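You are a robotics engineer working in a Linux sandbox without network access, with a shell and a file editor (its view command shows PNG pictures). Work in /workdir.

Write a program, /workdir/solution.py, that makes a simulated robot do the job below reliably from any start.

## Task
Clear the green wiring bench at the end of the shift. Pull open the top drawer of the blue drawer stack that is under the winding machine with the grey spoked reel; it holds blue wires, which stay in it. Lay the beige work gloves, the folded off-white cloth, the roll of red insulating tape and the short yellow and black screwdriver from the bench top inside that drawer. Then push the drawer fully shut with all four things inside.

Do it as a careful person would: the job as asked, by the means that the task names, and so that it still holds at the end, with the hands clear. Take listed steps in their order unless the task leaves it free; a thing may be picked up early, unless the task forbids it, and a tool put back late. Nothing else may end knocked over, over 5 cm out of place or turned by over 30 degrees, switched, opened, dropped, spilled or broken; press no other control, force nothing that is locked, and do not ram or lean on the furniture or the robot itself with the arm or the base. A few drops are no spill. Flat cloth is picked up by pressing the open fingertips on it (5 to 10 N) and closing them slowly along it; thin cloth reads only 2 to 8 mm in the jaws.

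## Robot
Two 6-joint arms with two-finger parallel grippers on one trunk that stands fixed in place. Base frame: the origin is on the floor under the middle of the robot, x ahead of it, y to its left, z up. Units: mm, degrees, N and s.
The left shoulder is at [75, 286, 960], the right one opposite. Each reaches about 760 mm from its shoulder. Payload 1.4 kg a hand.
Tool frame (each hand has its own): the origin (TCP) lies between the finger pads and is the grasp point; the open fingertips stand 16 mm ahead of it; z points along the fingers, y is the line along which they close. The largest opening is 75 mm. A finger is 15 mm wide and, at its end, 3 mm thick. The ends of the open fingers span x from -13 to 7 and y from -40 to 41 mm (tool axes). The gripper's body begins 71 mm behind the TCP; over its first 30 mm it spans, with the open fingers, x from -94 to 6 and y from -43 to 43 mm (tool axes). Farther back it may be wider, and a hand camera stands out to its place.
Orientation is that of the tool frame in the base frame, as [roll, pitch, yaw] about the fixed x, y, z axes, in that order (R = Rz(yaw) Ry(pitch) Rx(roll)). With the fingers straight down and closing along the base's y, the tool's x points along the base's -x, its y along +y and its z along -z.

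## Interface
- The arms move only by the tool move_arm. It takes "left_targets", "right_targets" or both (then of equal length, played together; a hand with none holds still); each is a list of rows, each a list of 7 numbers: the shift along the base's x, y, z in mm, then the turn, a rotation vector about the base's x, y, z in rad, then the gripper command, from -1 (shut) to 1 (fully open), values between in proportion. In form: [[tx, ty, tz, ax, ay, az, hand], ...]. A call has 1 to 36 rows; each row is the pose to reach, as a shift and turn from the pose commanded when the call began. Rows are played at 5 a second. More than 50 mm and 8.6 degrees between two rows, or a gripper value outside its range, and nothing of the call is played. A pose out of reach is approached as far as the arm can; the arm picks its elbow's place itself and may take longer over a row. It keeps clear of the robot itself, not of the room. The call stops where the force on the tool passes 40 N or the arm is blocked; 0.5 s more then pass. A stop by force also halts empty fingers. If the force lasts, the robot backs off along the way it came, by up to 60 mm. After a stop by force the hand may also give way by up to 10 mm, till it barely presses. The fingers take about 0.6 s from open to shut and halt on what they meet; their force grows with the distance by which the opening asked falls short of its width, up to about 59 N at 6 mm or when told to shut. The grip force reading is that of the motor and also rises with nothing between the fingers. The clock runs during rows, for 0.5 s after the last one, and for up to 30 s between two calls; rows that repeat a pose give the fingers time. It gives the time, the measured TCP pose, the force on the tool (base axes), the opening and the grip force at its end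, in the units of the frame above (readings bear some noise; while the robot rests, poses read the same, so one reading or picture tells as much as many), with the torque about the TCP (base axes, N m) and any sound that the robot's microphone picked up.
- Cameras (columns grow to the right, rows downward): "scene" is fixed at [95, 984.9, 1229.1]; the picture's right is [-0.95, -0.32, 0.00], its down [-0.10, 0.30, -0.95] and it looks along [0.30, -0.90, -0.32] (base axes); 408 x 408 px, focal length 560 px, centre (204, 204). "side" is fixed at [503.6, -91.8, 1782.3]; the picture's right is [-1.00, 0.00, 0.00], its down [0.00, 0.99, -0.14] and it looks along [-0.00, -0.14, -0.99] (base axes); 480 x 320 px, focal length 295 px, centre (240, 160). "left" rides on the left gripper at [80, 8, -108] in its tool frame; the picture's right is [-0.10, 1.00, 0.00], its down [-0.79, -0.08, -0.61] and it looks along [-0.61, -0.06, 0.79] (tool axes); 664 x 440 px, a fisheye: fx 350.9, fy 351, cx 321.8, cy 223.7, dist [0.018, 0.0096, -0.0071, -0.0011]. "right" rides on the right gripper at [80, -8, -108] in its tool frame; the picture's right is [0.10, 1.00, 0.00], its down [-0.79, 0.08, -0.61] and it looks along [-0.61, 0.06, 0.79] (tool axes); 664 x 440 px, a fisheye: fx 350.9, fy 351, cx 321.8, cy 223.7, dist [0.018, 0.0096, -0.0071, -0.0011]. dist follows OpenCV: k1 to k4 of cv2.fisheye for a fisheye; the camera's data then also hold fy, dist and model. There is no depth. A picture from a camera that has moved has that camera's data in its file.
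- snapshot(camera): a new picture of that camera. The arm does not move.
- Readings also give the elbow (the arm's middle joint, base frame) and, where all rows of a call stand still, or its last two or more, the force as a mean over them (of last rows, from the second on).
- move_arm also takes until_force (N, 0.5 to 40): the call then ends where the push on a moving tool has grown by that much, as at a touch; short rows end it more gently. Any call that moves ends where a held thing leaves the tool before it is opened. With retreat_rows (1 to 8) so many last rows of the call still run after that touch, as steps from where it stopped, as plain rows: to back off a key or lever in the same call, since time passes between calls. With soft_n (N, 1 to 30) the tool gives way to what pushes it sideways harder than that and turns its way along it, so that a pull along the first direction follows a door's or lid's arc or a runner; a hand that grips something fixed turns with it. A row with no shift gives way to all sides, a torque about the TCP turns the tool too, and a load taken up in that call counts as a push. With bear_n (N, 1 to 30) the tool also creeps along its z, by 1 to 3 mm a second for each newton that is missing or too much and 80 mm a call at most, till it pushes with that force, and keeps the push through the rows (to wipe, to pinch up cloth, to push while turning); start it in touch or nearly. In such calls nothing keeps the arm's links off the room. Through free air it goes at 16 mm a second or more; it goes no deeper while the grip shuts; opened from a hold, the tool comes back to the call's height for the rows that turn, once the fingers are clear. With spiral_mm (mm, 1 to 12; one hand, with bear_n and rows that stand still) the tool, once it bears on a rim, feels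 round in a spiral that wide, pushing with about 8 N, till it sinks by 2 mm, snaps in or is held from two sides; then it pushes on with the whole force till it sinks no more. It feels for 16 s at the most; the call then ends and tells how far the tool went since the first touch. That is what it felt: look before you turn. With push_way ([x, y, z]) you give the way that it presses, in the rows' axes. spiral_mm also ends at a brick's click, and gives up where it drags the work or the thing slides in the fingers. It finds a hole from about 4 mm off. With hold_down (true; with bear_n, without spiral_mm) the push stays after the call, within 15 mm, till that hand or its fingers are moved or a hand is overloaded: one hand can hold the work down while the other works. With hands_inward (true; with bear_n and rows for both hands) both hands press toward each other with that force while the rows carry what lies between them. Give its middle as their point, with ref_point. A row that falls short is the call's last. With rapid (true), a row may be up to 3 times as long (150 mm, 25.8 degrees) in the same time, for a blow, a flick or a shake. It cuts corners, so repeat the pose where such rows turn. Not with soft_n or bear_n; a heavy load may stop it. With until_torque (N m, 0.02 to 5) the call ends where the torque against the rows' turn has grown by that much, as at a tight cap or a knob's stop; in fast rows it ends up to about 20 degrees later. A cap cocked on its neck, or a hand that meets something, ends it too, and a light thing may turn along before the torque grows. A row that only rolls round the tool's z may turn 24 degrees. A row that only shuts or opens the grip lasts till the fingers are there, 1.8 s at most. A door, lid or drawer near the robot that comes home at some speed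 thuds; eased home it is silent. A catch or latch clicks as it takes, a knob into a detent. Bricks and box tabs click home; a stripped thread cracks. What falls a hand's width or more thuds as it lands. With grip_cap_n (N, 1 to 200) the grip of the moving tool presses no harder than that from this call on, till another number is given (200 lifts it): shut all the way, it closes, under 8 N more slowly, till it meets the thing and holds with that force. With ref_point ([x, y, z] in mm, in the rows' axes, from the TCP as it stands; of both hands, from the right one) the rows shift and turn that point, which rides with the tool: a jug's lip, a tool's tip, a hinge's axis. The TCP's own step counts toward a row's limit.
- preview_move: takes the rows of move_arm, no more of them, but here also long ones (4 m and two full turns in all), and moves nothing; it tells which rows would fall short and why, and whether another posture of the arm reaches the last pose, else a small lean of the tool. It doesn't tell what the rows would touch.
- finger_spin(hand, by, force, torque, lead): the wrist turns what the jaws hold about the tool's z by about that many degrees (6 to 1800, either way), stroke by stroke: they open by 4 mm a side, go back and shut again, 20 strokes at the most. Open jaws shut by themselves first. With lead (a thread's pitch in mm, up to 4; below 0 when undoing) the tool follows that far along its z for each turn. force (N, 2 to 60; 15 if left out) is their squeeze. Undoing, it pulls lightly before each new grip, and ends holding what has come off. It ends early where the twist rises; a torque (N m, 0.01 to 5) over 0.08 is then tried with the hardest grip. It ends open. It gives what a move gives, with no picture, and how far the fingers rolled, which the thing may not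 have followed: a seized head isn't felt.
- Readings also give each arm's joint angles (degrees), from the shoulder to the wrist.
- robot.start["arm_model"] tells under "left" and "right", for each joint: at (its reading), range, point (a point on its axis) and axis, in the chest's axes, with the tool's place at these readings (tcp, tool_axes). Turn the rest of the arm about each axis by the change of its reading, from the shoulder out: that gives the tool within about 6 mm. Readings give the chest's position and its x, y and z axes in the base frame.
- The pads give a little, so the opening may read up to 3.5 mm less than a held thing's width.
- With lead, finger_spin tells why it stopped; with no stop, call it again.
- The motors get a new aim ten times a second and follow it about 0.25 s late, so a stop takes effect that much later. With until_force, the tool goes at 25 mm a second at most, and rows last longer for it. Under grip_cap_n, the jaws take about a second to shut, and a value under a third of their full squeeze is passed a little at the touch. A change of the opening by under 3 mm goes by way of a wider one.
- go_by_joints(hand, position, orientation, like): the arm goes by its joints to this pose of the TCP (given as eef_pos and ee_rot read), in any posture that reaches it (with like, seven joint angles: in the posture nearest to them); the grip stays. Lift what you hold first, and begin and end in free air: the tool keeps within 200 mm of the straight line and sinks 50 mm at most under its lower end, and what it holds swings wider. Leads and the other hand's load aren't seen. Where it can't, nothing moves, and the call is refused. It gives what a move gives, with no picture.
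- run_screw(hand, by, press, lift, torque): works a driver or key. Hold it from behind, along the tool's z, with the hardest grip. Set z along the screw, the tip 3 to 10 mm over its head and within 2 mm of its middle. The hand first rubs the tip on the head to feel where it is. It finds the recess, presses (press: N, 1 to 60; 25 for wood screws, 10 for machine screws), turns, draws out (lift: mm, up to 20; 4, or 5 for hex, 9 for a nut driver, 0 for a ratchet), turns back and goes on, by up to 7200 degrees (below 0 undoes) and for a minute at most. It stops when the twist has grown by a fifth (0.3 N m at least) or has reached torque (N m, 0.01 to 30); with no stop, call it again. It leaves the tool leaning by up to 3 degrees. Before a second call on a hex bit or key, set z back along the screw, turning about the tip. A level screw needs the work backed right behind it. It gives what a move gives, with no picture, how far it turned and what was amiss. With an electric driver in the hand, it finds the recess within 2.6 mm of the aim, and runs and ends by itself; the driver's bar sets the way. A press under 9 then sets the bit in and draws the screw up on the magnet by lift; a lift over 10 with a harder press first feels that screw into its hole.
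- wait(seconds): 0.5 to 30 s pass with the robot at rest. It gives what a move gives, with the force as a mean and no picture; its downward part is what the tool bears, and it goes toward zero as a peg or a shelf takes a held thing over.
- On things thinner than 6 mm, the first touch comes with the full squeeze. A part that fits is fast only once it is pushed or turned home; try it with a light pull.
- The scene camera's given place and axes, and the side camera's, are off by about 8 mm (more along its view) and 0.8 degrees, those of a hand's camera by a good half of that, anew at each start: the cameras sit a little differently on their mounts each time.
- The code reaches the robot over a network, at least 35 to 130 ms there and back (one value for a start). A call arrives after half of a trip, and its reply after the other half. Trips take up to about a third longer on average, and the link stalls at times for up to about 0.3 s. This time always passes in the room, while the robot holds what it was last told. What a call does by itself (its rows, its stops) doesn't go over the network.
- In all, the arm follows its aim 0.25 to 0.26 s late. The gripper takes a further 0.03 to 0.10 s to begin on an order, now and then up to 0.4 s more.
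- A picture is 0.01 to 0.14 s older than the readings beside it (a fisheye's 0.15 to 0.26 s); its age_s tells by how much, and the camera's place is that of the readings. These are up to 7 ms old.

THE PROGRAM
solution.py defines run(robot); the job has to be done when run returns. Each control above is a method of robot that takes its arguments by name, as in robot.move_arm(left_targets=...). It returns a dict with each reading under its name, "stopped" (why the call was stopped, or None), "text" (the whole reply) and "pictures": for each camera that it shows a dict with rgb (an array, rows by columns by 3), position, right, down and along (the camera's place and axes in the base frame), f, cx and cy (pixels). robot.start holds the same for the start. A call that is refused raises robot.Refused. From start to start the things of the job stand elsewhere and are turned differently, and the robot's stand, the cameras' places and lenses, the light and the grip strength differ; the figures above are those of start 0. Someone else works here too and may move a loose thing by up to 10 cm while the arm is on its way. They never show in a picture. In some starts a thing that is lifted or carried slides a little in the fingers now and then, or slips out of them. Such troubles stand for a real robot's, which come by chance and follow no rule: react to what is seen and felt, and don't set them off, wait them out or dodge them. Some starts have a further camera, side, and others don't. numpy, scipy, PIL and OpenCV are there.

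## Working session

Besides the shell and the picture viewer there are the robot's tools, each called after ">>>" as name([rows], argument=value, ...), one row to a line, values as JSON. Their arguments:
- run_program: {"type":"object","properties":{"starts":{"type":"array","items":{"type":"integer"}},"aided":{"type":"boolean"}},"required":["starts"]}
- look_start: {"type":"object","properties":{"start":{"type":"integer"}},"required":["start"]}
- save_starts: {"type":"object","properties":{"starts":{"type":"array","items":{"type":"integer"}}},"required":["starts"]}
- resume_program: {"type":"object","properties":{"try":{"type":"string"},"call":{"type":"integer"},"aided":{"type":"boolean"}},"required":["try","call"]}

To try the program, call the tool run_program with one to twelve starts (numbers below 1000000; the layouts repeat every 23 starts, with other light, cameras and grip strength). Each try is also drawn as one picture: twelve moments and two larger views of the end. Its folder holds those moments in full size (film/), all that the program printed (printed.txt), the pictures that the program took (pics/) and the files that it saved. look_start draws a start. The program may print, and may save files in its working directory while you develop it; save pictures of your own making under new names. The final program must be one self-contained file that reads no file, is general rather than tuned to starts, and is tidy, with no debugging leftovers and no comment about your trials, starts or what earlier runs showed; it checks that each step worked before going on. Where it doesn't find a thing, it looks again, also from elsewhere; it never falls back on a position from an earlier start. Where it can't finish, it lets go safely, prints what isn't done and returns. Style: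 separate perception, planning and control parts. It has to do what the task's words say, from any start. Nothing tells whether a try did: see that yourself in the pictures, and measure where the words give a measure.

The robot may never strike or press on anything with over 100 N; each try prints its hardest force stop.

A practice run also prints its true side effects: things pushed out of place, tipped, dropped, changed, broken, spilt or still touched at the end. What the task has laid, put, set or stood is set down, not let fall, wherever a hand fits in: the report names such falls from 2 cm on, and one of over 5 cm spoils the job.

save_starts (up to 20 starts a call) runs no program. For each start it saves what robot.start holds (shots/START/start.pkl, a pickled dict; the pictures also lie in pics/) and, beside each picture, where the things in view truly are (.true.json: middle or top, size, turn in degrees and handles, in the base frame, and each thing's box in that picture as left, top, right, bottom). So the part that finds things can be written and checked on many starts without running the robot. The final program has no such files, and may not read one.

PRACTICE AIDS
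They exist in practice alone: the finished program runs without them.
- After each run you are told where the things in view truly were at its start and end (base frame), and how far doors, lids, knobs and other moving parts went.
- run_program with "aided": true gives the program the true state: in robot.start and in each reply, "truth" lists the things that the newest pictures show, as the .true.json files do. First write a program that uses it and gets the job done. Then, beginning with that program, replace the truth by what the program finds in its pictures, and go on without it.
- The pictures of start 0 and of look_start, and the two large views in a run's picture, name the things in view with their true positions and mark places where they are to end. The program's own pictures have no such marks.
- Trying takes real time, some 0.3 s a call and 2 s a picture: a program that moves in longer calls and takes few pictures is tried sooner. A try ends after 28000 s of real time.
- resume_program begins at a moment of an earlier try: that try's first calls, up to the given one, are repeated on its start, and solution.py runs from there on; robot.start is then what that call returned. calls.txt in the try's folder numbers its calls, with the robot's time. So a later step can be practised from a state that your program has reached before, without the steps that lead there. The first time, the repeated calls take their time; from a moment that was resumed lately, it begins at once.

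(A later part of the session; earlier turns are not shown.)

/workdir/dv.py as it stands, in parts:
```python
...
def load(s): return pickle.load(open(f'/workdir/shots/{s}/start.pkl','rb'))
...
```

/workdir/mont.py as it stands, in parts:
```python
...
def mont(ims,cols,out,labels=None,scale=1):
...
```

```bash
cd /workdir && cat src/c_plan.py src/c2_moves.py
```

```text
# =============================================================================
# Planning: the arms and the room
# =============================================================================

class Arm:
    """Closed-form kinematics of one arm in the bench frame, for many postures at once.

    A posture holds: the heading of the arm's plane, the slope of the upper arm,
    the bends of elbow and wrist, the wrist's swing out of the plane, the roll.
    """

    def __init__(self, start, side, base):
        model = start["arm_model"][side]
        chest = base @ Pose(np.array(start["chest position"]), np.array(start["chest axes"]).T)
        moving = [i for i, axis in enumerate(model["axis"]) if np.any(axis)]
        points = chest.out(np.array(model["point"])[moving])
        axes = unit(np.array(model["axis"])[moving] @ chest.R.T)
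        tool = chest @ Pose(np.array(model["tcp"]), np.array(model["tool_axes"]).T)
        centre = points[5] + axes[5] * ((points[4] - points[5]) @ axes[5])
        self.ahead = bearing(base.R[:, 0])
        self.foot = np.array([*points[0][:2], points[1][2]])
        self.offset = np.linalg.norm(points[1] - self.foot)
        self.links = np.linalg.norm(np.diff([*points[1:4], centre], axis=0), axis=1)
        self.centre = tool.into(centre)
        now = self.posture(tool)
        frames = self.frames(now)
        own_axes = [UP, -frames["across"], frames["across"], frames["across"], frames["swing"], tool.R[:, 2]]
        signs = np.sign(np.sum(axes * own_axes, axis=1))
        play = np.array(model["range"])[moving] - np.array(model["at"])[moving, None]
        self.limits = np.sort(now[:, None] + np.radians(play) * signs[:, None], axis=1)

    def frames(self, q):
        """Joint points and tool pose of postures q."""
        q = np.asarray(q, float)
        out = heading(q[..., 0] + self.ahead)
        across = np.cross(UP, out)
        slopes = q[..., 1:2] - np.cumsum(np.concatenate([0 * q[..., :1], q[..., 2:4]], -1), -1)
        ways = np.cos(slopes)[..., None] * out[..., None, :] + np.sin(slopes)[..., None] * UP
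        shoulder = self.foot + self.offset * out
        chain = shoulder[..., None, :] + np.cumsum(ways * self.links[:, None], -2)
        swing = np.cross(ways[..., 2, :], across)
        z = np.cos(q[..., 4:5]) * ways[..., 2, :] + np.sin(q[..., 4:5]) * across
        x = -np.cos(q[..., 5:]) * swing - np.sin(q[..., 5:]) * np.cross(z, swing)
        R = np.stack([x, np.cross(z, x), z], -1)
        return dict(shoulder=shoulder, elbow=chain[..., 0, :], wrist=chain[..., 1, :], centre=chain[..., 2, :],
                    across=across, swing=swing, p=chain[..., 2, :] - R @ self.centre, R=R)

    def pose(self, q):
        frames = self.frames(q)
        return Pose(frames["p"], frames["R"])

    def postures(self, p, R):
        """Postures for tool poses, and the spare reach (below 0: too far)."""
        centre = p + R @ self.centre - self.foot
        out = heading(bearing(centre))
        across = np.cross(UP, out)
        x, z = np.broadcast_to(R[..., 0], centre.shape), np.broadcast_to(R[..., 2], centre.shape)
        sideways = np.clip(np.sum(z * across, -1), -1, 1)
        way = unit(z - sideways[..., None] * across)
        wrist = centre - self.links[2] * way - self.offset * out
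        r, h = np.sum(wrist * out, -1), wrist[..., 2]
        upper, fore = self.links[:2]
        bend = np.arccos(np.clip((r * r + h * h - upper ** 2 - fore ** 2) / (2 * upper * fore), -1, 1))
        slope = np.arctan2(h, r) + np.arctan2(fore * np.sin(bend), upper + fore * np.cos(bend))
        pitch = wrap(slope - bend - np.arctan2(way[..., 2], np.sum(way * out, -1)))
        swing = np.cross(way, across)
        roll = np.arctan2(-np.sum(x * np.cross(z, swing), -1), -np.sum(x * swing, -1))
        q = np.stack([wrap(bearing(centre) - self.ahead), slope, bend, pitch, np.arcsin(sideways), roll], -1)
        return q, upper + fore - np.hypot(r, h)

    def posture(self, pose):
        return self.postures(pose.p, pose.R)[0]

    def joint_room(self, q):
        """The least angle to a joint's end; the straight elbow does not count as one."""
        room = np.minimum(q - self.limits[:, 0], self.limits[:, 1] - q)
        room[..., 2] = self.limits[2, 1] - q[..., 2]
        return room.min(-1)

    def distance(self, points):
        """Level distance from the arm's first axis."""
        return np.linalg.norm((points - self.foot)[..., :2], axis=-1)

    def balls(self, q, opening=FULL_OPENING, load=NO_LOAD):
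        """Balls (x, y, z, radius) that cover the arm, what hangs in the hand, and the hand."""
        f = self.frames(q)
        rise = np.cross(unit(f["wrist"] - f["elbow"]), f["across"])
        parts = [(f["shoulder"] + k * (f["elbow"] - f["shoulder"]), 48) for k in (0.5, 0.75, 1)]
        parts += [(f["elbow"] + k * (f["wrist"] - f["elbow"]) + 45 * (1 - k) ** 0.5 * rise, 42)
                  for k in (0.15, 0.4, 0.6, 0.8, 1)]
        parts += [(f["centre"], 42), (f["centre"] + 40 * f["swing"], 38)]
        parts += [(f["p"] + ball[:3], ball[3]) for ball in load]
        parts += [(f["p"] + f["R"] @ ball[:3], ball[3]) for ball in hand_balls(opening)]
        return np.stack([np.concatenate([c, np.full_like(c[..., :1], r)], -1) for c, r in parts], -2)


def hand_balls(opening):
    """Balls in the tool frame that cover gripper and camera; the six of the fingers' ends come last."""
    body = [(x, y, -84, 14) for x in (-82, -44, -6) for y in (-31, 0, 31)]
    body += [(-44, 0, -120, 38), (88, 0, -116, 22), (50, 0, -118, 12), (15, 0, -120, 12)]
    finger = [(-70, 12, -68, 11), (-40, 14, -60, 14), (-8, 14, -60, 14), (-22, 9, -38, 12),
              (-4, 9, -32, 10), (-4, 5, -10, 8), (-2, 2, 12, 4)]
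    return np.array(body + [(x, side * (opening / 2 + y), z, r) for x, y, z, r in finger for side in (-1, 1)], float)


def signed_distance(beyond):
    return np.linalg.norm(np.maximum(beyond, 0), axis=-1) + np.minimum(beyond.max(-1), 0)


def box_distance(points, box):
    return signed_distance(np.maximum(np.array(box[0::2]) - points, points - np.array(box[1::2])))


def reel_distance(points, reel):
    x, z, radius, back, front = reel
    return signed_distance(np.stack([np.hypot(points[..., 0] - x, points[..., 2] - z) - radius,
                                     np.maximum(back - points[..., 1], points[..., 1] - front)], -1))


@dataclass
class Room:
    """What an arm has to keep clear of."""
    base: Pose                  # the robot's base frame
    drawn: float                # how far the drawer is out; may be one value for each posture
    things: list                # boxes round the loose things
    other_arm: np.ndarray       # balls

    def gaps(self, balls):
        """For each ball, the gap to the nearest obstacle."""
        points = balls[..., :3]
        in_drawer = points - np.asarray(self.drawn)[..., None, None] * OUT
        in_base = self.base.into(points)
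        gaps = [box_distance(points, box) for box in FURNITURE + MACHINES + self.things]
        gaps += [reel_distance(points, reel) for reel in REELS]
        gaps += [box_distance(in_drawer, box) for box in DRAWER]
        gaps += [box_distance(in_base, box) for box in TRUNK]
        gaps += [np.linalg.norm(points - ball[:3], axis=-1) - ball[3] for ball in self.other_arm]
        return np.min(gaps, 0) - balls[..., 3]

    def clearance(self, arm, q, opening, load=NO_LOAD, tips_back=np.zeros(3)):
        """For each posture, the least gap to the room and from the hand to its own upper arm.

        Fingers that are meant to touch are judged as if they stood tips_back away.
        """
        balls = arm.balls(q, opening, load)
        balls[..., -6:, :3] += tips_back
        upper, hand = balls[..., :3, None, :], balls[..., None, 10:, :]
        own = np.linalg.norm(upper[..., :3] - hand[..., :3], axis=-1) - upper[..., 3] - hand[..., 3]
        gaps = self.gaps(balls)
        gaps[..., -6:] *= 2             # the fingertips' place is known best
        gaps[..., :10] -= 5             # that of the arm's links least
        return np.minimum(gaps.min(-1), own.min((-1, -2)) + 15)


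def travel(a, b):
    return np.linalg.norm((b - a) * JOINT_WEIGHTS, axis=-1)


def between(a, b, step=15.0):
    return np.linspace(a, b, int(travel(a, b) / step) + 2)


def find_route(room, arm, start, goal, opening, load, margin=35.0):
    """Postures that lead from start to goal through free air, or None."""
    ends = np.array([start, goal])
    end_gaps = room.clearance(arm, ends, opening, load)

    def free(q):
        near_ends = end_gaps - 3 + 0.1 * travel(q[:, None], ends)
        return room.clearance(arm, q, opening, load) >= np.minimum(margin, near_ends.min(1))

    def linked(a, b):
        return free(between(a, b)).all()

    if linked(start, goal):
        return [start, goal]
    raised = [arm.posture(arm.pose(q).shifted(height * UP)) for height in (80, 160, 240) for q in ends]
    rng = np.random.default_rng(0)
    for spread in (50, 100, 200, 320):
        nodes = start + rng.random((240, 1)) * (goal - start)
        nodes = nodes + rng.normal(size=nodes.shape) * spread / JOINT_WEIGHTS * [1, 1, 1, 0.6, 0.25, 0.3]
        nodes = np.vstack([raised, nodes])
        nodes = nodes[(arm.joint_room(nodes) > 0.1) & (nodes[:, 2] > 0.35)]
        nodes = nodes[free(nodes)]
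        nodes = nodes[np.argsort(travel(start, nodes) + travel(nodes, goal))][:40]
        firsts, lasts = [], []
        for node in nodes:
            from_start, to_goal = linked(start, node), linked(node, goal)
            if from_start and to_goal:
                return [start, node, goal]
            firsts += [node] * int(from_start)
            lasts += [node] * int(to_goal)
        pairs = sorted(itertools.product(firsts, lasts),
                       key=lambda n: travel(start, n[0]) + travel(*n) + travel(n[1], goal))
        for first, last in pairs[:40]:
            if linked(first, last):
                return [start, first, last, goal]
    return find_route(room, arm, start, goal, opening, load, margin - 12) if margin > 20 else None


# =============================================================================
# Planning: the moves of the job
# =============================================================================

@dataclass
class Plan:
    """Key poses of the tool for one move."""
    poses: list
    cost: float


def shortfall(value, wanted):
    return np.maximum(1 - value / wanted, 0) ** 2


def cheapest(room, arm, points, axes, cost, opening, tips_back, load=NO_LOAD, least_gap=8.0):
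    """The best of many candidates that the arm can do, or None.

    points and axes hold a list of key poses; each has a value for every candidate.
    """
    p = np.stack([np.broadcast_to(point, (len(cost), 3)) for point in points], 1)
    R = np.stack([np.broadcast_to(one, (len(cost), 3, 3)) for one in axes], 1)
    q, spare = arm.postures(p, R)
    spare, joints = spare.min(1), arm.joint_room(q).min(1)
    cost = cost + 4 * shortfall(joints, 0.35) + 3 * shortfall(spare, 25)
    order = np.array([i for i in np.argsort(cost) if joints[i] > 0.05 and spare[i] > 1], int)
    best = None
    for first in range(0, len(order), 60):
        some = order[first:first + 60]
        if best and cost[some[0]] > best.cost:
            break
        gaps = room.clearance(arm, q[some], opening, load, tips_back).min(1)
        total = np.where(gaps >= least_gap, cost[some] + 8 * shortfall(gaps, 35), np.inf)
        if total.min() < (best.cost if best else np.inf):
            i = some[np.argmin(total)]
            best = Plan([Pose(*pose) for pose in zip(p[i], R[i])], total.min())
    return best


def sideways(swing, tilt, flip):
    """Orientations that point into the bench and close across a bar that runs along it."""
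    way = np.stack([np.sin(swing), -np.cos(swing) * np.cos(tilt), -np.cos(swing) * np.sin(tilt)], -1)
    return tool_axes(way, flip[:, None] * np.cross(way, ALONG))


def tips_over(point, axes, height):
    """TCP positions that put the fingers' ends over a point, their lowest corner at a height."""
    corner = 10 * np.abs(axes[..., 2, 0])
    return point * [1, 1, 0] + (height + corner)[..., None] * UP - axes @ TIP


def plan_drawer(room, arm, drawn):
    """Key poses at the handle: before it, on it from shut to drawn out, and before it again."""
    x, swing, tilt, more, flip = grid((-35, 0, 35), degrees(-45, 45, 15), degrees(10, 59, 7),
                                      degrees(0, 50, 10), (-1, 1))
    parts = np.array([0, 0, 0.25, 0.5, 0.75, 1, 1])
    axes = [sideways(swing, tilt + part * more, flip) for part in parts]
    points = [x[:, None] * ALONG + part * drawn * OUT + HANDLE * UP for part in parts]
    points[0] = points[0] - 55 * axes[0][..., 2]
    points[-1] = points[-1] - 40 * axes[-1][..., 2]
    cost = 1.5 * swing ** 2 + (x / 70) ** 2 + 3 * (tilt - 0.4) ** 2 + more ** 2
    return cheapest(replace(room, drawn=parts * drawn), arm, points, axes, cost, 20, 0 * UP)


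def handle_opening(pose):
    """The steeper the tool, the less room its inner finger has behind the handle."""
    return float(np.interp(-pose.R[2, 2], (0.7, 0.92), (56, 36)))


def plan_gloves(room, arm, now, gloves, grip):
    """Key poses that take the gloves by their overhang at grip and lay them at the drawer's back.

    They are: before the gloves, on them, lifted, carried along, carried out,
    hanging on the floor, laid down, drawn back from under them, and clear.
    """
    swing, tilt, flip, carry, steep, place = grid(degrees(-30, 30, 10), degrees(2, 11, 3), (-1, 1),
                                                  degrees(5, 45, 10), degrees(42, 58, 8), (25, 40))
    askew = wrap(2 * bearing(gloves.axis)) / 2
    level = sideways(swing, tilt, flip)
    carried, hanging = (sideways(swing - askew, slope, flip) for slope in (carry, steep))
    on = np.array([grip, EDGE + 18, TOP + 13])
    x = (place + (on - gloves.middle) @ heading(askew))[:, None] * ALONG
    high = -10 * OUT + (TOP + 40 + 140 * np.sin(carry + 0.55))[:, None] * UP
    y = np.clip(room.drawn - 270, 18, 50)
    down = x + [0, y + 30, 653]
    points = [on - 45 * level[..., 2], on, grip * ALONG + high, x + high, x + [0, 85, 900], x + [0, y, 750],
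              down, down + 20 * OUT - 10 * hanging[..., 2], down + 20 * OUT - 60 * hanging[..., 2] + 110 * UP]
    axes = [level, level, sideways(swing, (tilt + carry) / 2, flip), carried] + [hanging] * 5
    cost = 3 * swing ** 2 + 20 * (tilt - 0.09) ** 2 + carry ** 2 + 2 * (steep - 0.73) + (40 - place) / 50
    cost += travel(now, arm.postures(points[0], level)[0]) / 1000
    return cheapest(room, arm, points, axes, cost, 62, 14 * OUT)


def plan_grasp(room, arm, thing, across=None):
    """Key poses over and round a small thing; the fingers close along across, if that is given."""
    azimuths = degrees(0, 350, 10) if across is None else bearing(across) + np.array([-0.5, 0.5]) * np.pi
    azimuth, tilt = grid(azimuths, degrees(-35, 35, 5))
    axes = leaning(azimuth, tilt)
    on = tips_over(thing.middle + 7 * axes[..., 2], axes, TOP + 3)
    return cheapest(room, arm, [on + 90 * UP, on], [axes] * 2, 3 * tilt ** 2, FULL_OPENING, 10 * UP)


def plan_pinch(room, arm, cloth):
    """Key poses over and on an edge of the cloth, with the outer finger a little lower, and lifted."""
    side, along, tilt, flip = grid(range(4), (-25, -12, 0, 12, 25), degrees(-30, 30, 7.5), (-1, 1))
    first, second = cloth.outline[side.astype(int)], cloth.outline[side.astype(int) - 1]
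    edge = unit(second - first)
    outward = np.cross(UP, edge)
    outward *= np.sign(np.sum(outward * (first - cloth.middle), 1))[:, None]
    way = edge * np.sin(tilt)[:, None] - UP * np.cos(tilt)[:, None] - 0.09 * outward
    axes = tool_axes(way, flip[:, None] * outward)
    on = tips_over((first + second) / 2 + along[:, None] * edge - 11 * outward, axes, TOP + 3)
    cost = 4 * tilt ** 2 + (along / 35) ** 2 + 1.5 * (1 - outward[:, 1])
    return cheapest(room, arm, [on + 80 * UP, on], [axes] * 2, cost, FULL_OPENING, 10 * UP)


def plan_drag(room, arm, spots, penalties, height, shifts):
    """Key poses that press the shut fingers on one of some spots and draw it by one of some shifts."""
    spot, shift, aside, tilt, roll = grid(range(len(spots)), range(len(shifts)), degrees(-20, 20, 10),
                                          degrees(15, 60, 5), np.radians([-105, -90, -75, 0, 75, 90, 105]))
    spot, shift = spot.astype(int), shift.astype(int)
    axes = leaning(bearing(spots[spot] - arm.foot) + aside, tilt, roll)
    on = tips_over(spots[spot], axes, height)
    end = on + shifts[shift]
    cost = 3 * tilt ** 2 + penalties[spot] + np.linalg.norm(shifts[shift], axis=1) / 60
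    points = [on + 45 * UP - 45 * axes[..., 2], on + 25 * UP, on, end, end + 60 * UP]
    return cheapest(room, arm, points, [axes] * 5, cost, 0, 10 * UP, least_gap=4)


def crowding(spots, radius, boxes):
    """How much a disc at each spot would lie on some boxes."""
    flat = [(*box[:4], -1e3, 3e3) for box in boxes]
    return sum((np.clip(1 - box_distance(spots, box) / radius, 0, 1.5) for box in flat), np.zeros(len(spots)))


def plan_set_down(room, arm, grip, rest, radius, taken):
    """Key poses over and on a free spot of the drawer for a thing that was gripped at the pose grip.

    rest is how high the TCP stands when the thing lies on the floor.
    """
    x, y, spin = grid(np.arange(-135, 136, 15), np.arange(40, room.drawn - 110, 20), degrees(0, 345, 15))
    on = np.stack([x, y, rest + 0 * x], -1)
    axes = turn(spin[:, None] * UP) @ grip.R
    cost = 3 * crowding(on, radius, taken) + arm.distance(on) / 500
    return cheapest(room, arm, [on + (TOP + 70 - rest) * UP, on], [axes] * 2, cost, FULL_OPENING, 10 * UP)


def plan_spread(room, arm, grip, height, wires):
    """Key poses that lay the hanging cloth flat: high, its end on the ground, half way, and down."""
    x, y, angle, flip, lean, tilt = grid(np.arange(-110, 111, 20), np.arange(50, room.drawn - 130, 25),
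                                         degrees(0, 330, 30), (-1, 1), degrees(0, 45, 15), degrees(-30, 30, 15))
    middle, forward = np.stack([x, y, height + 0 * x], -1), heading(angle)
    way = -UP - forward * np.tan(lean)[:, None] + np.cross(UP, forward) * np.tan(tilt)[:, None]
    axes = tool_axes(way, flip[:, None] * forward)
    end = middle - forward * HANG / 2
    points = [middle + (TOP - 30 + HANG - height) * UP, end + HANG * UP,
              end + 0.6 * HANG * (forward + UP), end + 0.9 * HANG * forward + 25 * UP]
    cost = 2 * crowding(middle, 70, wires) + (lean - 0.26) ** 2 + arm.distance(middle) / 500
    cost += 5 * (axes[:, 2, 0] - grip.R[2, 0]) ** 2 + 0.5 * np.sin(2 * angle) ** 2
    return cheapest(room, arm, points, [axes] * 4, cost, 40, 10 * UP)


def plan_passage(room, arm, start, goal, point, opening, load):
    """A pose at a point that lies well on the way between two postures."""
    azimuth, tilt, roll = grid(degrees(0, 330, 30), degrees(0, 45, 15), degrees(0, 345, 15))
    axes = leaning(azimuth, tilt, roll)
    q = arm.postures(point, axes)[0]
    return cheapest(room, arm, [point], [axes], (travel(start, q) + travel(q, goal)) / 60, opening, 0 * UP, load)


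def plan_view(room, arm, now, point, opening):
    """A pose from which the hand's camera sees a point and what lies round it."""
    azimuth, tilt, roll, distance = grid(degrees(0, 345, 15), degrees(0, 60, 10), degrees(-90, 90, 30),
                                         (150, 190, 230))
    axes = leaning(azimuth, tilt, roll)
    sight = axes @ unit([-0.35, 0, 1])
    points = point - sight * (distance + 130)[:, None] - axes @ [80, 0, -108]
    cost = 4 * (1 + sight[:, 2]) + travel(now, arm.postures(points, axes)[0]) / 600 + (distance / 400)
    return cheapest(room, arm, [points], [axes], cost, opening, 0 * UP, least_gap=25)
```

```bash
cd /workdir && cat src/d_control.py src/e_job.py src/x_dev.py e4.py fake.py mont.py tab.py sub.py
```

```text
# =============================================================================
# Control
# =============================================================================

class Hand:
    """One arm with its gripper. Poses are in the bench frame.

    aim is where the tool is told to be, pose where it is: as read, and mended
    by what its camera last found to be amiss with the readings.
    """
    MAX_ROWS = 36

    def __init__(self, robot, side, base):
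        self.robot, self.side, self.base = robot, side, base
        self.arm = Arm(robot.start, side, base)
        self.width = FULL_OPENING
        self.load = NO_LOAD
        self.error = np.zeros(6)
        self.note(robot.start)
        self.aim = self.pose

    def note(self, reply):
        self.read = self.base @ read_tool(reply, self.side)
        self.opening = reply[f"{self.side}_opening"]

    @property
    def pose(self):
        return Pose(self.read.p + self.error[3:], turn(self.error[:3]) @ self.read.R)

    @property
    def posture(self):
        return self.arm.posture(self.read)

    def mend(self, error):
        """Take the readings to be off by a turn and a shift."""
        self.error = error
        self.aim = self.pose

    def play(self, poses, widths=None, **options):
        """Run through poses, a row each. Returns whether it got through them."""
        widths = [self.width] * len(poses) if widths is None else widths
        for first in range(0, len(poses), self.MAX_ROWS):
            part = slice(first, first + self.MAX_ROWS)
            rows = [[*(pose.p - self.aim.p) @ self.base.R, *turn_vector(pose.R @ self.aim.R.T) @ self.base.R,
                     2 * width / FULL_OPENING - 1] for pose, width in zip(poses[part], widths[part])]
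            reply = self.robot.move_arm(**{f"{self.side}_targets": np.round(rows, 5).tolist()}, **options)
            self.note(reply)
            self.aim, self.width = poses[part][-1], widths[part][-1]
            if reply["stopped"] or any("out of reach" in key for key in reply):
                self.aim = self.pose
                return False
        return True

    def along(self, goals, step=20.0, **options):
        """Go in straight lines through some poses."""
        poses = [self.aim]
        for goal in goals:
            start = poses[-1]
            distance, angle = start.gap(goal)
            count = int(max(distance / step, angle / 0.09)) + 1
            poses += [start.toward(goal, (i + 1) / count) for i in range(count)]
        return self.play(poses[1:], **options)

    def shift(self, shift, step=20.0, **options):
        return self.along([self.aim.shifted(shift)], step, **options)

    def press(self, way, free, most, step=7.0):
        """Go along way until the tool is held back. Returns whether it was.

        Friction swamps light forces, so a touch is told from how far the tool trails
        its aim: the first stretch is free of touch and shows how far it does in free air.
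        """
        self.shift(free * way, 8.0)
        trails = [(self.aim.p - self.pose.p) @ way]
        for _ in range(int(np.ceil((most - free) / step))):
            self.play([self.aim.shifted(step * way)])
            trails.append((self.aim.p - self.pose.p) @ way)
            if trails[-1] > min(trails[-3:]) + 5.5:
                print('    trails', np.array(trails), self.pose.p)
                return True
        print('    no touch', np.array(trails), self.pose.p)
        return False

    def follow(self, route, step=35.0):
        """Go along a route of postures, easing in and out."""
        self.mend(np.zeros(6))
        f = self.arm.frames(np.vstack([between(a, b, 3.0) for a, b in zip(route, route[1:])]))
        turns = np.linalg.norm(turn_vector(f["R"][1:] @ np.swapaxes(f["R"][:-1], 1, 2)), axis=1)
        shifts = np.linalg.norm(np.diff(f["p"], axis=0), axis=1)
        rows = np.r_[0, np.cumsum(np.maximum(shifts / step, turns / 0.11))]
        speeds = np.ones(int(rows[-1]) + 2)
        speeds[[0, -1]] = 0.5
        marks = np.searchsorted(rows, np.cumsum(speeds) / speeds.sum() * rows[-1]).clip(0, len(rows) - 1)
        return self.play([Pose(f["p"][i], f["R"][i]) for i in marks])

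    def settle(self, goal, tolerance=1.5, tries=2):
        """Take up what the soft joints leave between the aim and the pose."""
        for _ in range(tries):
            distance, angle = self.pose.gap(goal)
            if distance < tolerance and angle < 0.02:
                break
            self.aim = self.pose
            if not self.along([goal]):
                return False
        self.aim = goal
        return True

    def set_width(self, width, rows=2, **options):
        if width != self.width or options:
            self.play([self.aim] * rows, [width] * rows, **options)

    def grip(self, force):
        """Shut the fingers with a force at the most. Returns the opening."""
        self.set_width(0, 5, grip_cap_n=force)
        return self.opening


def read_tool(reply, side):
    rotation = Rotation.from_euler("xyz", reply[f"{side}_ee_rot"], degrees=True)
    return Pose(np.array(reply[f"{side}_eef_pos"]), rotation.as_matrix())


# =============================================================================
# The job
# =============================================================================

class Job:
    def __init__(self, robot, base):
        self.robot, self.base = robot, base
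        self.hands = [Hand(robot, side, base) for side in ("left", "right")]
        self.drawn = 0.0
        self.things = {}        # on the bench, as last seen
        self.laid = []          # boxes round what was laid in the drawer
        self.wires = []

    # ---- going about

    def other(self, hand):
        return self.hands[hand is self.hands[0]]

    @staticmethod
    def rest_posture(hand):
        return np.radians([75 if hand.side == "left" else -75, 105, 100, 80, 0, 0])

    def room(self, hand, without=None, alone=False):
        other = self.other(hand)
        boxes = {name: thing.box for name, thing in self.things.items()}
        boxes["handle"] = (-92, 92, self.drawn - 35, self.drawn + 7, HANDLE - 9, HANDLE + 9)
        return Room(self.base, self.drawn, [box for name, box in boxes.items() if name != without],
                    other.arm.balls(self.rest_posture(other) if alone else other.posture))

    def choose(self, planner, without=None):
        """The hand with the best plan, and its key poses. The other hand goes to rest."""
        plans = [(hand, planner(self.room(hand, without, alone=True), hand.arm)) for hand in self.hands]
        plans = [(hand, plan) for hand, plan in plans if plan]
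        if not plans:
            return None, None
        hand, plan = min(plans, key=lambda pair: pair[1].cost)
        print('   plan', hand.side, round(plan.cost, 2), np.degrees(hand.arm.posture(plan.poses[1 % len(plan.poses)])))
        self.rest(self.other(hand))
        return hand, plan.poses

    def rest(self, hand):
        if travel(hand.posture, self.rest_posture(hand)) > 40:
            self.go(hand, hand.arm.pose(self.rest_posture(hand)))

    def go(self, hand, *poses):
        """Go through free air by way of some poses."""
        room, route = self.room(hand), [hand.posture]
        for pose in poses:
            leg = find_route(room, hand.arm, route[-1], hand.arm.posture(pose), hand.opening, hand.load)
            if leg is None:
                raise Failure(f"there is no free way for the {hand.side} arm")
            route += leg[1:]
        return hand.follow(route)

    # ---- the drawer

    def open_drawer(self):
        for pull in PULLS:
            hand, poses = self.choose(lambda room, arm: plan_drawer(room, arm, pull), "handle")
            if hand:
                break
        self.go(hand, poses[0])
        hand.set_width(handle_opening(hand.aim))
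        self.look(hand)
        hand.along([poses[1]], 8)
        hand.settle(poses[1])
        hand.grip(30)
        before = hand.pose.p
        hand.along(poses[2:-1], 14)
        hand.settle(poses[-2], 4, 1)
        self.drawn = (hand.pose.p - before)[1]
        hand.set_width(handle_opening(hand.aim))
        hand.along([poses[-1]])
        self.look(hand)

    def shut_drawer(self):
        hand, poses = self.choose(lambda room, arm: plan_drawer(room, arm, self.drawn), "handle")
        self.go(hand, poses[-1])
        hand.set_width(handle_opening(hand.aim))
        self.look(hand)
        hand.along([poses[-2]], 8)
        hand.settle(poses[-2])
        hand.grip(30)
        hand.along(poses[-3:1:-1] + [poses[1].shifted(40 * OUT)], 14)
        hand.press(-OUT, 20, 80)
        self.drawn = 0
        hand.set_width(handle_opening(hand.aim))
        hand.shift(-50 * hand.aim.R[:, 2])
        self.look(hand)
        self.rest(hand)

    # ---- the things

    def close_in(self, hand, name, on, heights):
        """Come down over the pose on, following the thing as it is seen."""
        planned = self.things[name]
        hold = planned.pose.inverse() @ on
        for height in heights:
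            self.look(hand)
            on = self.things[name].pose @ hold
            hand.along([on.shifted(height * UP)])
            hand.settle(on.shifted(height * UP))
        return on

    def lay_gloves(self):
        gloves = self.things["gloves"]
        hand, poses = self.choose(lambda room, arm: plan_gloves(room, arm, self.hands[0].posture, gloves, gloves.middle[0] + 12), "gloves")
        before, on, lifted, along, out, hanging, down, back, clear = poses
        self.go(hand, before)
        hand.set_width(62)
        self.look(hand)
        hand.settle(before)
        hand.press(unit(on.p - before.p), 28, 70)
        hand.settle(Pose(np.array([on.p[0], hand.pose.p[1] + 3, on.p[2]]), on.R))
        hand.grip(200)
        self.show('gloves')
        hand.along([hand.aim.shifted(25 * UP), lifted], 10)
        self.show('gloves'); self.look(hand); self.robot.snapshot(camera='scene')
        hand.along([along], 18)
        self.show('gloves')
        hand.along([out, hanging.shifted(20 * UP + 25 * OUT), hanging.shifted(20 * UP)], 15)
        self.show('gloves'); self.look(hand); self.robot.snapshot(camera='scene')
        hand.shift(-25 * UP, 6)
        self.show('gloves')
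        start = hand.aim
        pivot = np.array([start.p[0], start.p[1] - 110, FLOOR + 35])
        parts = np.linspace(0, 1, 15)[1:]
        hand.play([start.toward(down, part).shifted(12 * np.sin(np.pi * part) * OUT) for part in parts],
                  list(30 + 36 * parts))
        self.show('gloves')
        hand.along([back], 5)
        hand.along([clear])
        self.show('gloves')
        self.look(hand)
        del self.things["gloves"]
        self.laid.append((-95, 175, -20, 120, FLOOR, FLOOR + 26))

    def drag(self, name, spots, penalties, height, reach):
        thing = self.things[name]

        def planner(room, arm):
            shifts = np.stack([*grid(np.arange(-240, 241, 20), np.arange(-40, 241, 20)), np.zeros(25 * 15)], -1)
            ends = thing.outline + shifts[:, None]
            fine = (arm.distance(thing.middle + shifts) < reach) & (ends[..., 1].max(1) < EDGE - 15)
            sweep = thing.outline + shifts[:, None, None] * np.linspace(0.2, 1, 5)[:, None, None]
            for box in MACHINES + room.things:
                fine &= box_distance(sweep, box).min((1, 2)) > 4
            shifts = shifts[fine]
            shifts = shifts[np.argsort(np.linalg.norm(shifts, axis=1))[:6]]
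            return plan_drag(room, arm, spots, penalties, height, shifts) if len(shifts) else None

        hand, poses = self.choose(planner, name)
        if not hand:
            raise Failure(f"the {name} is out of reach")
        view, over, on, end, up = poses
        hand.set_width(0)
        self.go(hand, view)
        shift = self.dragged = end.p - on.p
        self.close_in(hand, name, on, (32,))
        self.look(hand)
        hand.press(-UP, 20, 65)
        self.look(hand)
        hand.shift(shift, 8)
        self.look(hand); self.show(name)
        hand.shift(60 * UP)
        self.look(hand); self.show(name)

    def lay_small(self, name):
        for _ in range(3):
            thing = self.things[name]
            across = np.cross(UP, thing.axis) if name == "screwdriver" else None
            hand, poses = self.choose(lambda room, arm: plan_grasp(room, arm, thing, across), name)
            if hand:
                break
            toward = unit((self.hands[1].arm.foot - thing.middle) * [1, 1, 0])
            self.drag(name, thing.middle + np.array([0, 8, 16, 24])[:, None] * toward, np.array([0, 1, 3, 5]), TOP + 12, 590)
        over, on = poses
        self.go(hand, over)
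        hand.set_width(FULL_OPENING)
        on = self.close_in(hand, name, on, (35, 25))
        hand.along([on], 6)
        hand.settle(on)
        self.look(hand)
        hand.grip(25)
        grip = hand.pose
        self.show(name)
        hand.shift(60 * UP, 12)
        self.look(hand); self.show(name)
        del self.things[name]
        rest = grip.p[2] - TOP + FLOOR
        plan = plan_set_down(self.room(hand), hand.arm, grip, rest, 40, self.wires + self.laid)
        over, on = plan.poses
        print('   set down', plan.cost, on.p, np.degrees(hand.arm.posture(on)))
        self.carry(hand, over, np.array([[0, 0, -5, 32.0]]))
        hand.press(-UP, over.p[2] - on.p[2] - 45, over.p[2] - on.p[2] + 30)
        self.show(name)
        hand.set_width(min(hand.opening + 16, FULL_OPENING), 3)
        hand.shift(40 * UP, 8)
        hand.along([over])
        self.show(name)
        self.look(hand)
        self.laid.append((on.p[0] - 35, on.p[0] + 35, on.p[1] - 35, on.p[1] + 35, FLOOR, FLOOR + 30))

    def carry(self, hand, goal, load):
        """Take what is held to a pose over the drawer, keeping over the bench or the drawer."""
        hand.load = load
        corner = np.array([np.clip(hand.pose.p[0], -170, 170), EDGE - 30, TOP + 40 - min(load[:, 2] - load[:, 3])])
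        plan = plan_passage(self.room(hand), hand.arm, hand.posture, hand.arm.posture(goal), corner, hand.opening, load)
        self.go(hand, *(plan.poses if plan else []), goal)
        hand.load = NO_LOAD
        hand.settle(goal, 4, 1)

    def lay_cloth(self):
        for _ in range(3):
            cloth = self.things["cloth"]
            hand, poses = self.choose(lambda room, arm: plan_pinch(room, arm, cloth), "cloth")
            if hand:
                break
            toward = unit((self.hands[1].arm.foot - cloth.middle) * [1, 1, 0])
            self.drag("cloth", cloth.middle + np.array([25, 35, 45, 53])[:, None] * toward, np.array([0, 0.3, 1, 2]), TOP + 6, 620)
        over, on = poses
        self.go(hand, over)
        hand.set_width(FULL_OPENING)
        on = self.close_in(hand, "cloth", on, (35,))
        self.look(hand)
        hand.press(-UP, 22, 70)
        hand.shift(-6 * UP, 5)
        hand.play([hand.aim] * 12, list(np.linspace(FULL_OPENING, 0, 12)), grip_cap_n=200)
        grip = hand.pose
        self.show("cloth")
        hand.along([hand.aim.shifted(40 * UP), hand.aim.shifted(110 * UP + 10 * OUT), hand.aim.shifted(160 * UP + 50 * OUT)], 12)
        self.show("cloth"); self.look(hand)
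        del self.things["cloth"]
        plan = plan_spread(self.room(hand), hand.arm, grip, FLOOR + 26, self.wires)
        high, touching, half, down = plan.poses
        print('   spread', plan.cost, touching.p, down.p, np.degrees(hand.arm.posture(down)))
        self.carry(hand, high, np.array([[0, 0, -30, 45.0], [0, 0, -80, 45]]))
        self.show("cloth"); self.look(hand)
        hand.along([touching], 15)
        self.show("cloth"); self.look(hand)
        hand.along([half, down], 10)
        self.show("cloth")
        hand.set_width(40, 4)
        self.show("cloth"); self.look(hand)
        forward = unit((down.p - touching.p) * [1, 1, 0])
        hand.along([hand.aim.shifted(40 * UP + 10 * forward), half.shifted(130 * UP)], 15)
        self.show("cloth"); self.look(hand)


import pickle, time
np.set_printoptions(precision=1, suppress=True, linewidth=220)
REC=[]
def T(truth,name):
    for t in truth or []:
        if name in t['name'] and 'centre' in t: return t
def true_base(truth):
    D=T(truth,'drawer'); a=unit(D['axis']); h=np.array(D['handles'][0])-a*D['now']; h[2]=0
    return Pose(h,np.array([[a[1],-a[0],0],a,UP]).T).inverse()
class Spy:
    """logs calls and records pictures"""
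    def __init__(s,robot):
        s.r=robot; s.start=robot.start; s.Refused=robot.Refused; s.last=robot.start; s.base=None; s.n=0; s.quiet=False; s.tag=''
        s.truth={}; s.keep(robot.start)
    def keep(s,r):
        for t in r.get('truth') or []:
            if 'centre' in t: s.truth[t['name']]=t
    def move_arm(s,**k):
        r=s.r.move_arm(**k); s.last=r; s.n+=1; s.keep(r)
        side='left' if 'left_targets' in k else 'right'
        rows=k[side+'_targets']; opt={a:b for a,b in k.items() if 'targets' not in a}
        p=s.base@read_tool(r,side) if s.base else read_tool(r,side)
        F=np.array(r.get(side+'_mean force',r[side+'_ft_force']))
        ex=[a+':'+str(b)[:60] for a,b in r.items() if not a.startswith(('left_','right_','chest')) and a not in ('text','truth','pictures','clock','stopped','stops so far') and "allow" not in a and "stopped" not in a]
        if (not s.quiet and len(rows)>1) or r['stopped'] or ex:
            print(f"  #{s.n} {r['clock']:.0f}s {side[0]} n{len(rows)} d={s.base.R@rows[-1][:3] if s.base else 0} p={p.p} F={s.base.R@F if s.base else F} o={r[side+'_opening']} g={r[side+'_grasp_force']:.0f}",*opt.values(),(r["stopped"] or "").replace("(left hand): ","").replace("(right hand): ","").replace("the force on the tool ","F ")[11:48],*ex)
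        return r
    def snapshot(s,camera):
        r=s.r.snapshot(camera=camera); s.n+=1; s.keep(r)
        REC.append(dict(n=s.n,tag=s.tag,cam=camera,pic=r['pictures'][camera],truth=r.get('truth'),read={k:v for k,v in s.last.items() if k not in('pictures','truth','text')}))
        return r
    def __getattr__(s,k): return getattr(s.r,k)
def true_thing(spy,name):
    B=spy.base; t=T(spy.truth.values(),name)
    if not t: return None
    c=B.out(t['centre'])
    if name=='cloth':
        o=B.out(t['corners']); o[:,2]=c[2]; return Thing(c,unit(o[1]-o[0]),o)
    ax=B.R@heading(np.radians(t['yaw'])); sx,sy=np.array(t['size'][:2])/2; ay=np.cross(UP,ax)
    if name=='tape': ax,ay=ALONG,OUT
    o=np.array([c+i*sx*ax+j*sy*ay for i,j in ((1,1),(1,-1),(-1,-1),(-1,1))])
    if name=='screwdriver':
        h=B.out(t['handles'][0]); return Thing(h+unit(c-h)*4,unit((c-h)*[1,1,0]),o)
    return Thing(c,ax,o)
def show(spy,name):
    t=T(spy.truth.values(),name); B=spy.base
    if name=='cloth': print('     cloth',B.out(t['centre']),t['top_z'],t['lies_open'],B.out(t['corners']).round().astype(int).tolist())
    else: print('     ',name,B.out(t['centre']),t['yaw'],t['tilt'],t['foot_top_z'])
def save(): pickle.dump(REC,open('rec.pkl','wb'))
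class Aided(Job):
    def look(self,hand):
        self.robot.snapshot(camera=hand.side)
        for n in self.things: self.things[n]=true_thing(self.robot,n)
    def show(self,n): show(self.robot,n)
def run(robot):
    spy=Spy(robot); spy.base=true_base(robot.start['truth'])
    job=Aided(spy,spy.base)
    job.things={n:true_thing(spy,n) for n in ('gloves','cloth','tape','screwdriver')}
    try:
        for name,step in [('open',job.open_drawer),('gloves',job.lay_gloves),('cloth',job.lay_cloth),('tape',lambda:job.lay_small('tape')),('screwdriver',lambda:job.lay_small('screwdriver')),('shut',job.shut_drawer)]:
            print('==',name,job.drawn); spy.tag=name
            if name=='gloves': job.wires=[(-142,142,job.drawn-212,job.drawn-106,FLOOR,611)]
            step()
    finally: save()
"""kinematic stand-in for the robot, to try the planning offline"""
import sys,pickle,copy
exec(open('solution.py').read())
from tab import truth
class Fake:
    class Refused(Exception): pass
    def __init__(s,n):
        s.start=pickle.load(open(f'shots/{n}/start.pkl','rb')); s.start['truth']=list(truth(n).values())
        s.r={k:v for k,v in s.start.items() if k.startswith(('left_','right_','clock'))}; s.r['stopped']=None
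    def move_arm(s,**k):
        side='left' if 'left_targets' in k else 'right'; rows=np.array(k[side+'_targets'])
        assert len(rows)<=36 and np.linalg.norm(np.diff(np.vstack([np.zeros(7),rows])[:,:3],axis=0),axis=1).max()<=50
        Rs=Rotation.from_rotvec(np.vstack([np.zeros(7),rows])[:,3:6]); assert (Rs[1:]*Rs[:-1].inv()).magnitude().max()<0.15
        P=read_tool(s.r,side); row=rows[-1].copy()
        if 'until_force' in k: row[:3]-=unit(row[:3])*min(18,np.linalg.norm(row[:3])*.4)
        s.r=dict(s.r); s.r[side+'_eef_pos']=P.p+row[:3]; s.r[side+'_ee_rot']=Rotation.from_matrix(turn(row[3:6])@P.R).as_euler('xyz',degrees=True)
        s.r[side+'_opening']=(row[6]+1)*37.5; s.r['clock']+=len(rows)*.2+.5
        return s.r
    def snapshot(s,camera): return dict(pictures={camera:None})
if __name__=='__main__':
    import io,contextlib,traceback
    def save(): pass
    _drag=Job.drag
    def drag(self,name,*a):
        _drag(self,name,*a); t=T(self.robot.truth.values(),name); d=self.dragged@self.base.R
        t['centre']=list(np.array(t['centre'])+d)
        if 'corners' in t: t['corners']=np.array(t['corners'])+d
        self.look(self.hands[0]); print('   dragged',name,self.dragged)
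    Job.drag=drag
    def show(a,b): pass
    for n in eval(sys.argv[1]):
        f=io.StringIO(); t0=time.time()
        with contextlib.redirect_stdout(f):
            try: run(Fake(n))
            except Exception as e: print('   ERR',repr(e),traceback.format_exc().splitlines()[-4:-1])
        print(n,'%.0fs'%(time.time()-t0)); print('\n'.join(l for l in f.getvalue().splitlines() if not l.startswith(('  #','=='))))
import sys,cv2,numpy as np
def mont(ims,cols,out,labels=None,scale=1):
    ims=[cv2.imread(i) if isinstance(i,str) else i for i in ims]
    ims=[cv2.resize(i,None,fx=scale,fy=scale,interpolation=cv2.INTER_AREA if scale<1 else cv2.INTER_CUBIC) if scale!=1 else i.copy() for i in ims]
    h=max(i.shape[0] for i in ims); w=max(i.shape[1] for i in ims)
    rows=(len(ims)+cols-1)//cols
    M=np.zeros((rows*h,cols*w,3),np.uint8)
    for k,i in enumerate(ims):
        if i.ndim==2: i=cv2.cvtColor(i,cv2.COLOR_GRAY2BGR)
        if labels: cv2.putText(i,str(labels[k]),(4,16),0,0.55,(0,255,255),2)
        M[k//cols*h:k//cols*h+i.shape[0],k%cols*w:k%cols*w+i.shape[1]]=i
    cv2.imwrite(out,M)
import pickle,json,glob,os,numpy as np
def truth(s):
    T={}
    for f in glob.glob(f'shots/{s}/pics/*.true.json'):
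        for t in json.load(open(f))['things']: T[t['name']]=t
    return T
if __name__=='__main__':
  for s in sorted(int(x) for x in os.listdir('shots')):
    T=truth(s); d=pickle.load(open(f'shots/{s}/start.pkl','rb'))
    D=T['blue wire drawer']; a=np.array(D['axis'][:2]); a/=np.linalg.norm(a); h=np.array(D['handles'][0]); u=np.array([a[1],-a[0]])
    ang=np.degrees(np.arctan2(a[1],a[0]))
    def L(p): p=np.array(p[:2])-h[:2]; return '(%4d,%4d)'%(p@u,p@a)
    o=f"{s:2d} h={h} ang={ang:5.1f} "
    for n in ['work gloves','wiping cloth','insulating tape','stubby screwdriver']:
        t=T.get(n)
        if t: o+=f"{n.split()[1][:4]} {[int(x) for x in t['centre']]} {L(t['centre'])} y{t.get('yaw',0):.0f} "
        else: o+=n+' NONE '
    print(o, list(d['pictures']).__len__(), [n for n in T if n not in ['work gloves','wiping cloth','insulating tape','stubby screwdriver','blue wire drawer']].__len__())
def sub(f,a,b,n=0):
    f='/workdir/src/'+f+'.py'; s=open(f).read(); assert a in s,(f,a); open(f,'w').write(s.replace(a,b) if not n else s.replace(a,b,n))
def cut(f,a,b,new):
    f='/workdir/src/'+f+'.py'; s=open(f).read(); i=s.index(a); j=s.index(b,i+1) if b else len(s); open(f,'w').write(s[:i]+new+s[j:])
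```

View /workdir/start0/pics/000_scene.png

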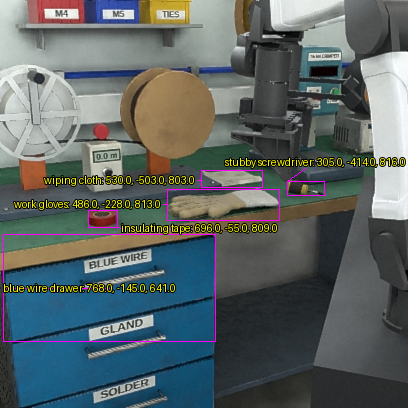

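```bash
cd /workdir && python -c "
import pickle,cv2,numpy as np
from mont import mont
R=pickle.load(open('runs/011/rec.pkl','rb'))
for i,r in enumerate(R): print(i,r['n'],r['tag'],r['cam'],r['read']['left_opening'],r['read']['right_opening'],[t['name'] for t in r['truth'] if 'centre' in t][:12] if i<3 else '')
mont([r['pic']['rgb'][...,::-1] for r in R],6,'v/a.png',[str(i) for i in range(len(R))],0.48)
print(R[0]['pic'].keys())
"; ls runs runs/011; cat runs/011/calls.txt | head -5
```

```text
runs:
003_start0
004_start0
005_start0
006_start3
007_start3
008_start0
009_start0
010_start0
011_start0Traceback (most recent call last):
  File "<string>", line 4, in <module>
    R=pickle.load(open('runs/011/rec.pkl','rb'))
                  ~~~~^^^^^^^^^^^^^^^^^^^^^^^^^
FileNotFoundError: [Errno 2] No such file or directory: 'runs/011/rec.pkl'
ls: cannot access 'runs/011': No such file or directory
cat: runs/011/calls.txt: No such file or directory
```

```bash
cd /workdir && python -c "
import pickle,cv2,numpy as np
from mont import mont
R=pickle.load(open('runs/011_start0/rec.pkl','rb'))
for i,r in enumerate(R): print(i,r['n'],r['tag'],r['cam'],r['read']['left_opening'],r['read']['right_opening'],[t['name'] for t in r['truth'] if 'centre' in t][:12] if i<1 else '')
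mont([r['pic']['rgb'][...,::-1] for r in R],6,'v/a.png',[str(i) for i in range(len(R))],0.48)
print(R[0]['pic'].keys())
"; ls runs/011_start0; cat runs/011_start0/calls.txt | head -5
```

```text
0 4 open left 56.0 75.0 ['blue wire drawer', 'work gloves', 'wiping cloth', 'insulating tape', 'stubby screwdriver', 'terminal crimper crimp button', 'terminal crimper power switch', 'terminal crimper ram', 'motor wire', 'motor wire', 'motor wire', 'wire tray']
1 12 open left 56.0 75.0 
2 15 gloves left 62.0 75.0 
3 28 gloves left 26.6 75.0 
4 29 gloves scene 26.6 75.0 
5 32 gloves left 26.4 75.0 
6 33 gloves scene 26.4 75.0 
7 38 gloves left 65.6 75.0 
8 41 cloth right 65.6 75.0 
9 44 cloth right 65.6 75.0 
10 53 cloth right 65.6 3.6 
11 56 cloth right 65.6 3.6 
12 58 cloth right 65.6 3.6 
13 61 cloth right 65.6 39.6 
14 63 cloth right 65.6 39.6 
15 66 tape right 65.6 0.0 
16 69 tape right 65.6 0.0 
17 75 tape right 65.6 0.0 
18 77 tape right 65.6 0.0 
19 79 tape right 65.6 0.0 
20 82 tape right 65.6 74.8 
21 86 tape right 65.6 74.8 
22 90 tape right 65.6 74.8 
23 93 tape right 65.6 60.8 
24 103 tape right 65.6 75.0 
25 105 screwdriver right 65.6 75.0 
26 109 screwdriver right 65.6 75.0 
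27 112 screwdriver right 65.6 75.0 
28 115 screwdriver right 65.6 35.2 
29 129 screwdriver right 65.6 51.0 
30 133 shut left 55.6 51.0 
31 146 shut left 56.0 51.0 
dict_keys(['position', 'right', 'down', 'along', 'f', 'cx', 'cy', 'fy', 'dist', 'model', 'age_s', 'rgb'])
calls.txt
film
film.png
pics
printed.txt
rec.pkl
solution.py
1 4.0 s move_arm
2 7.8 s move_arm
3 8.9 s move_arm
4 9.0 s snapshot
5 10.9 s move_arm
```

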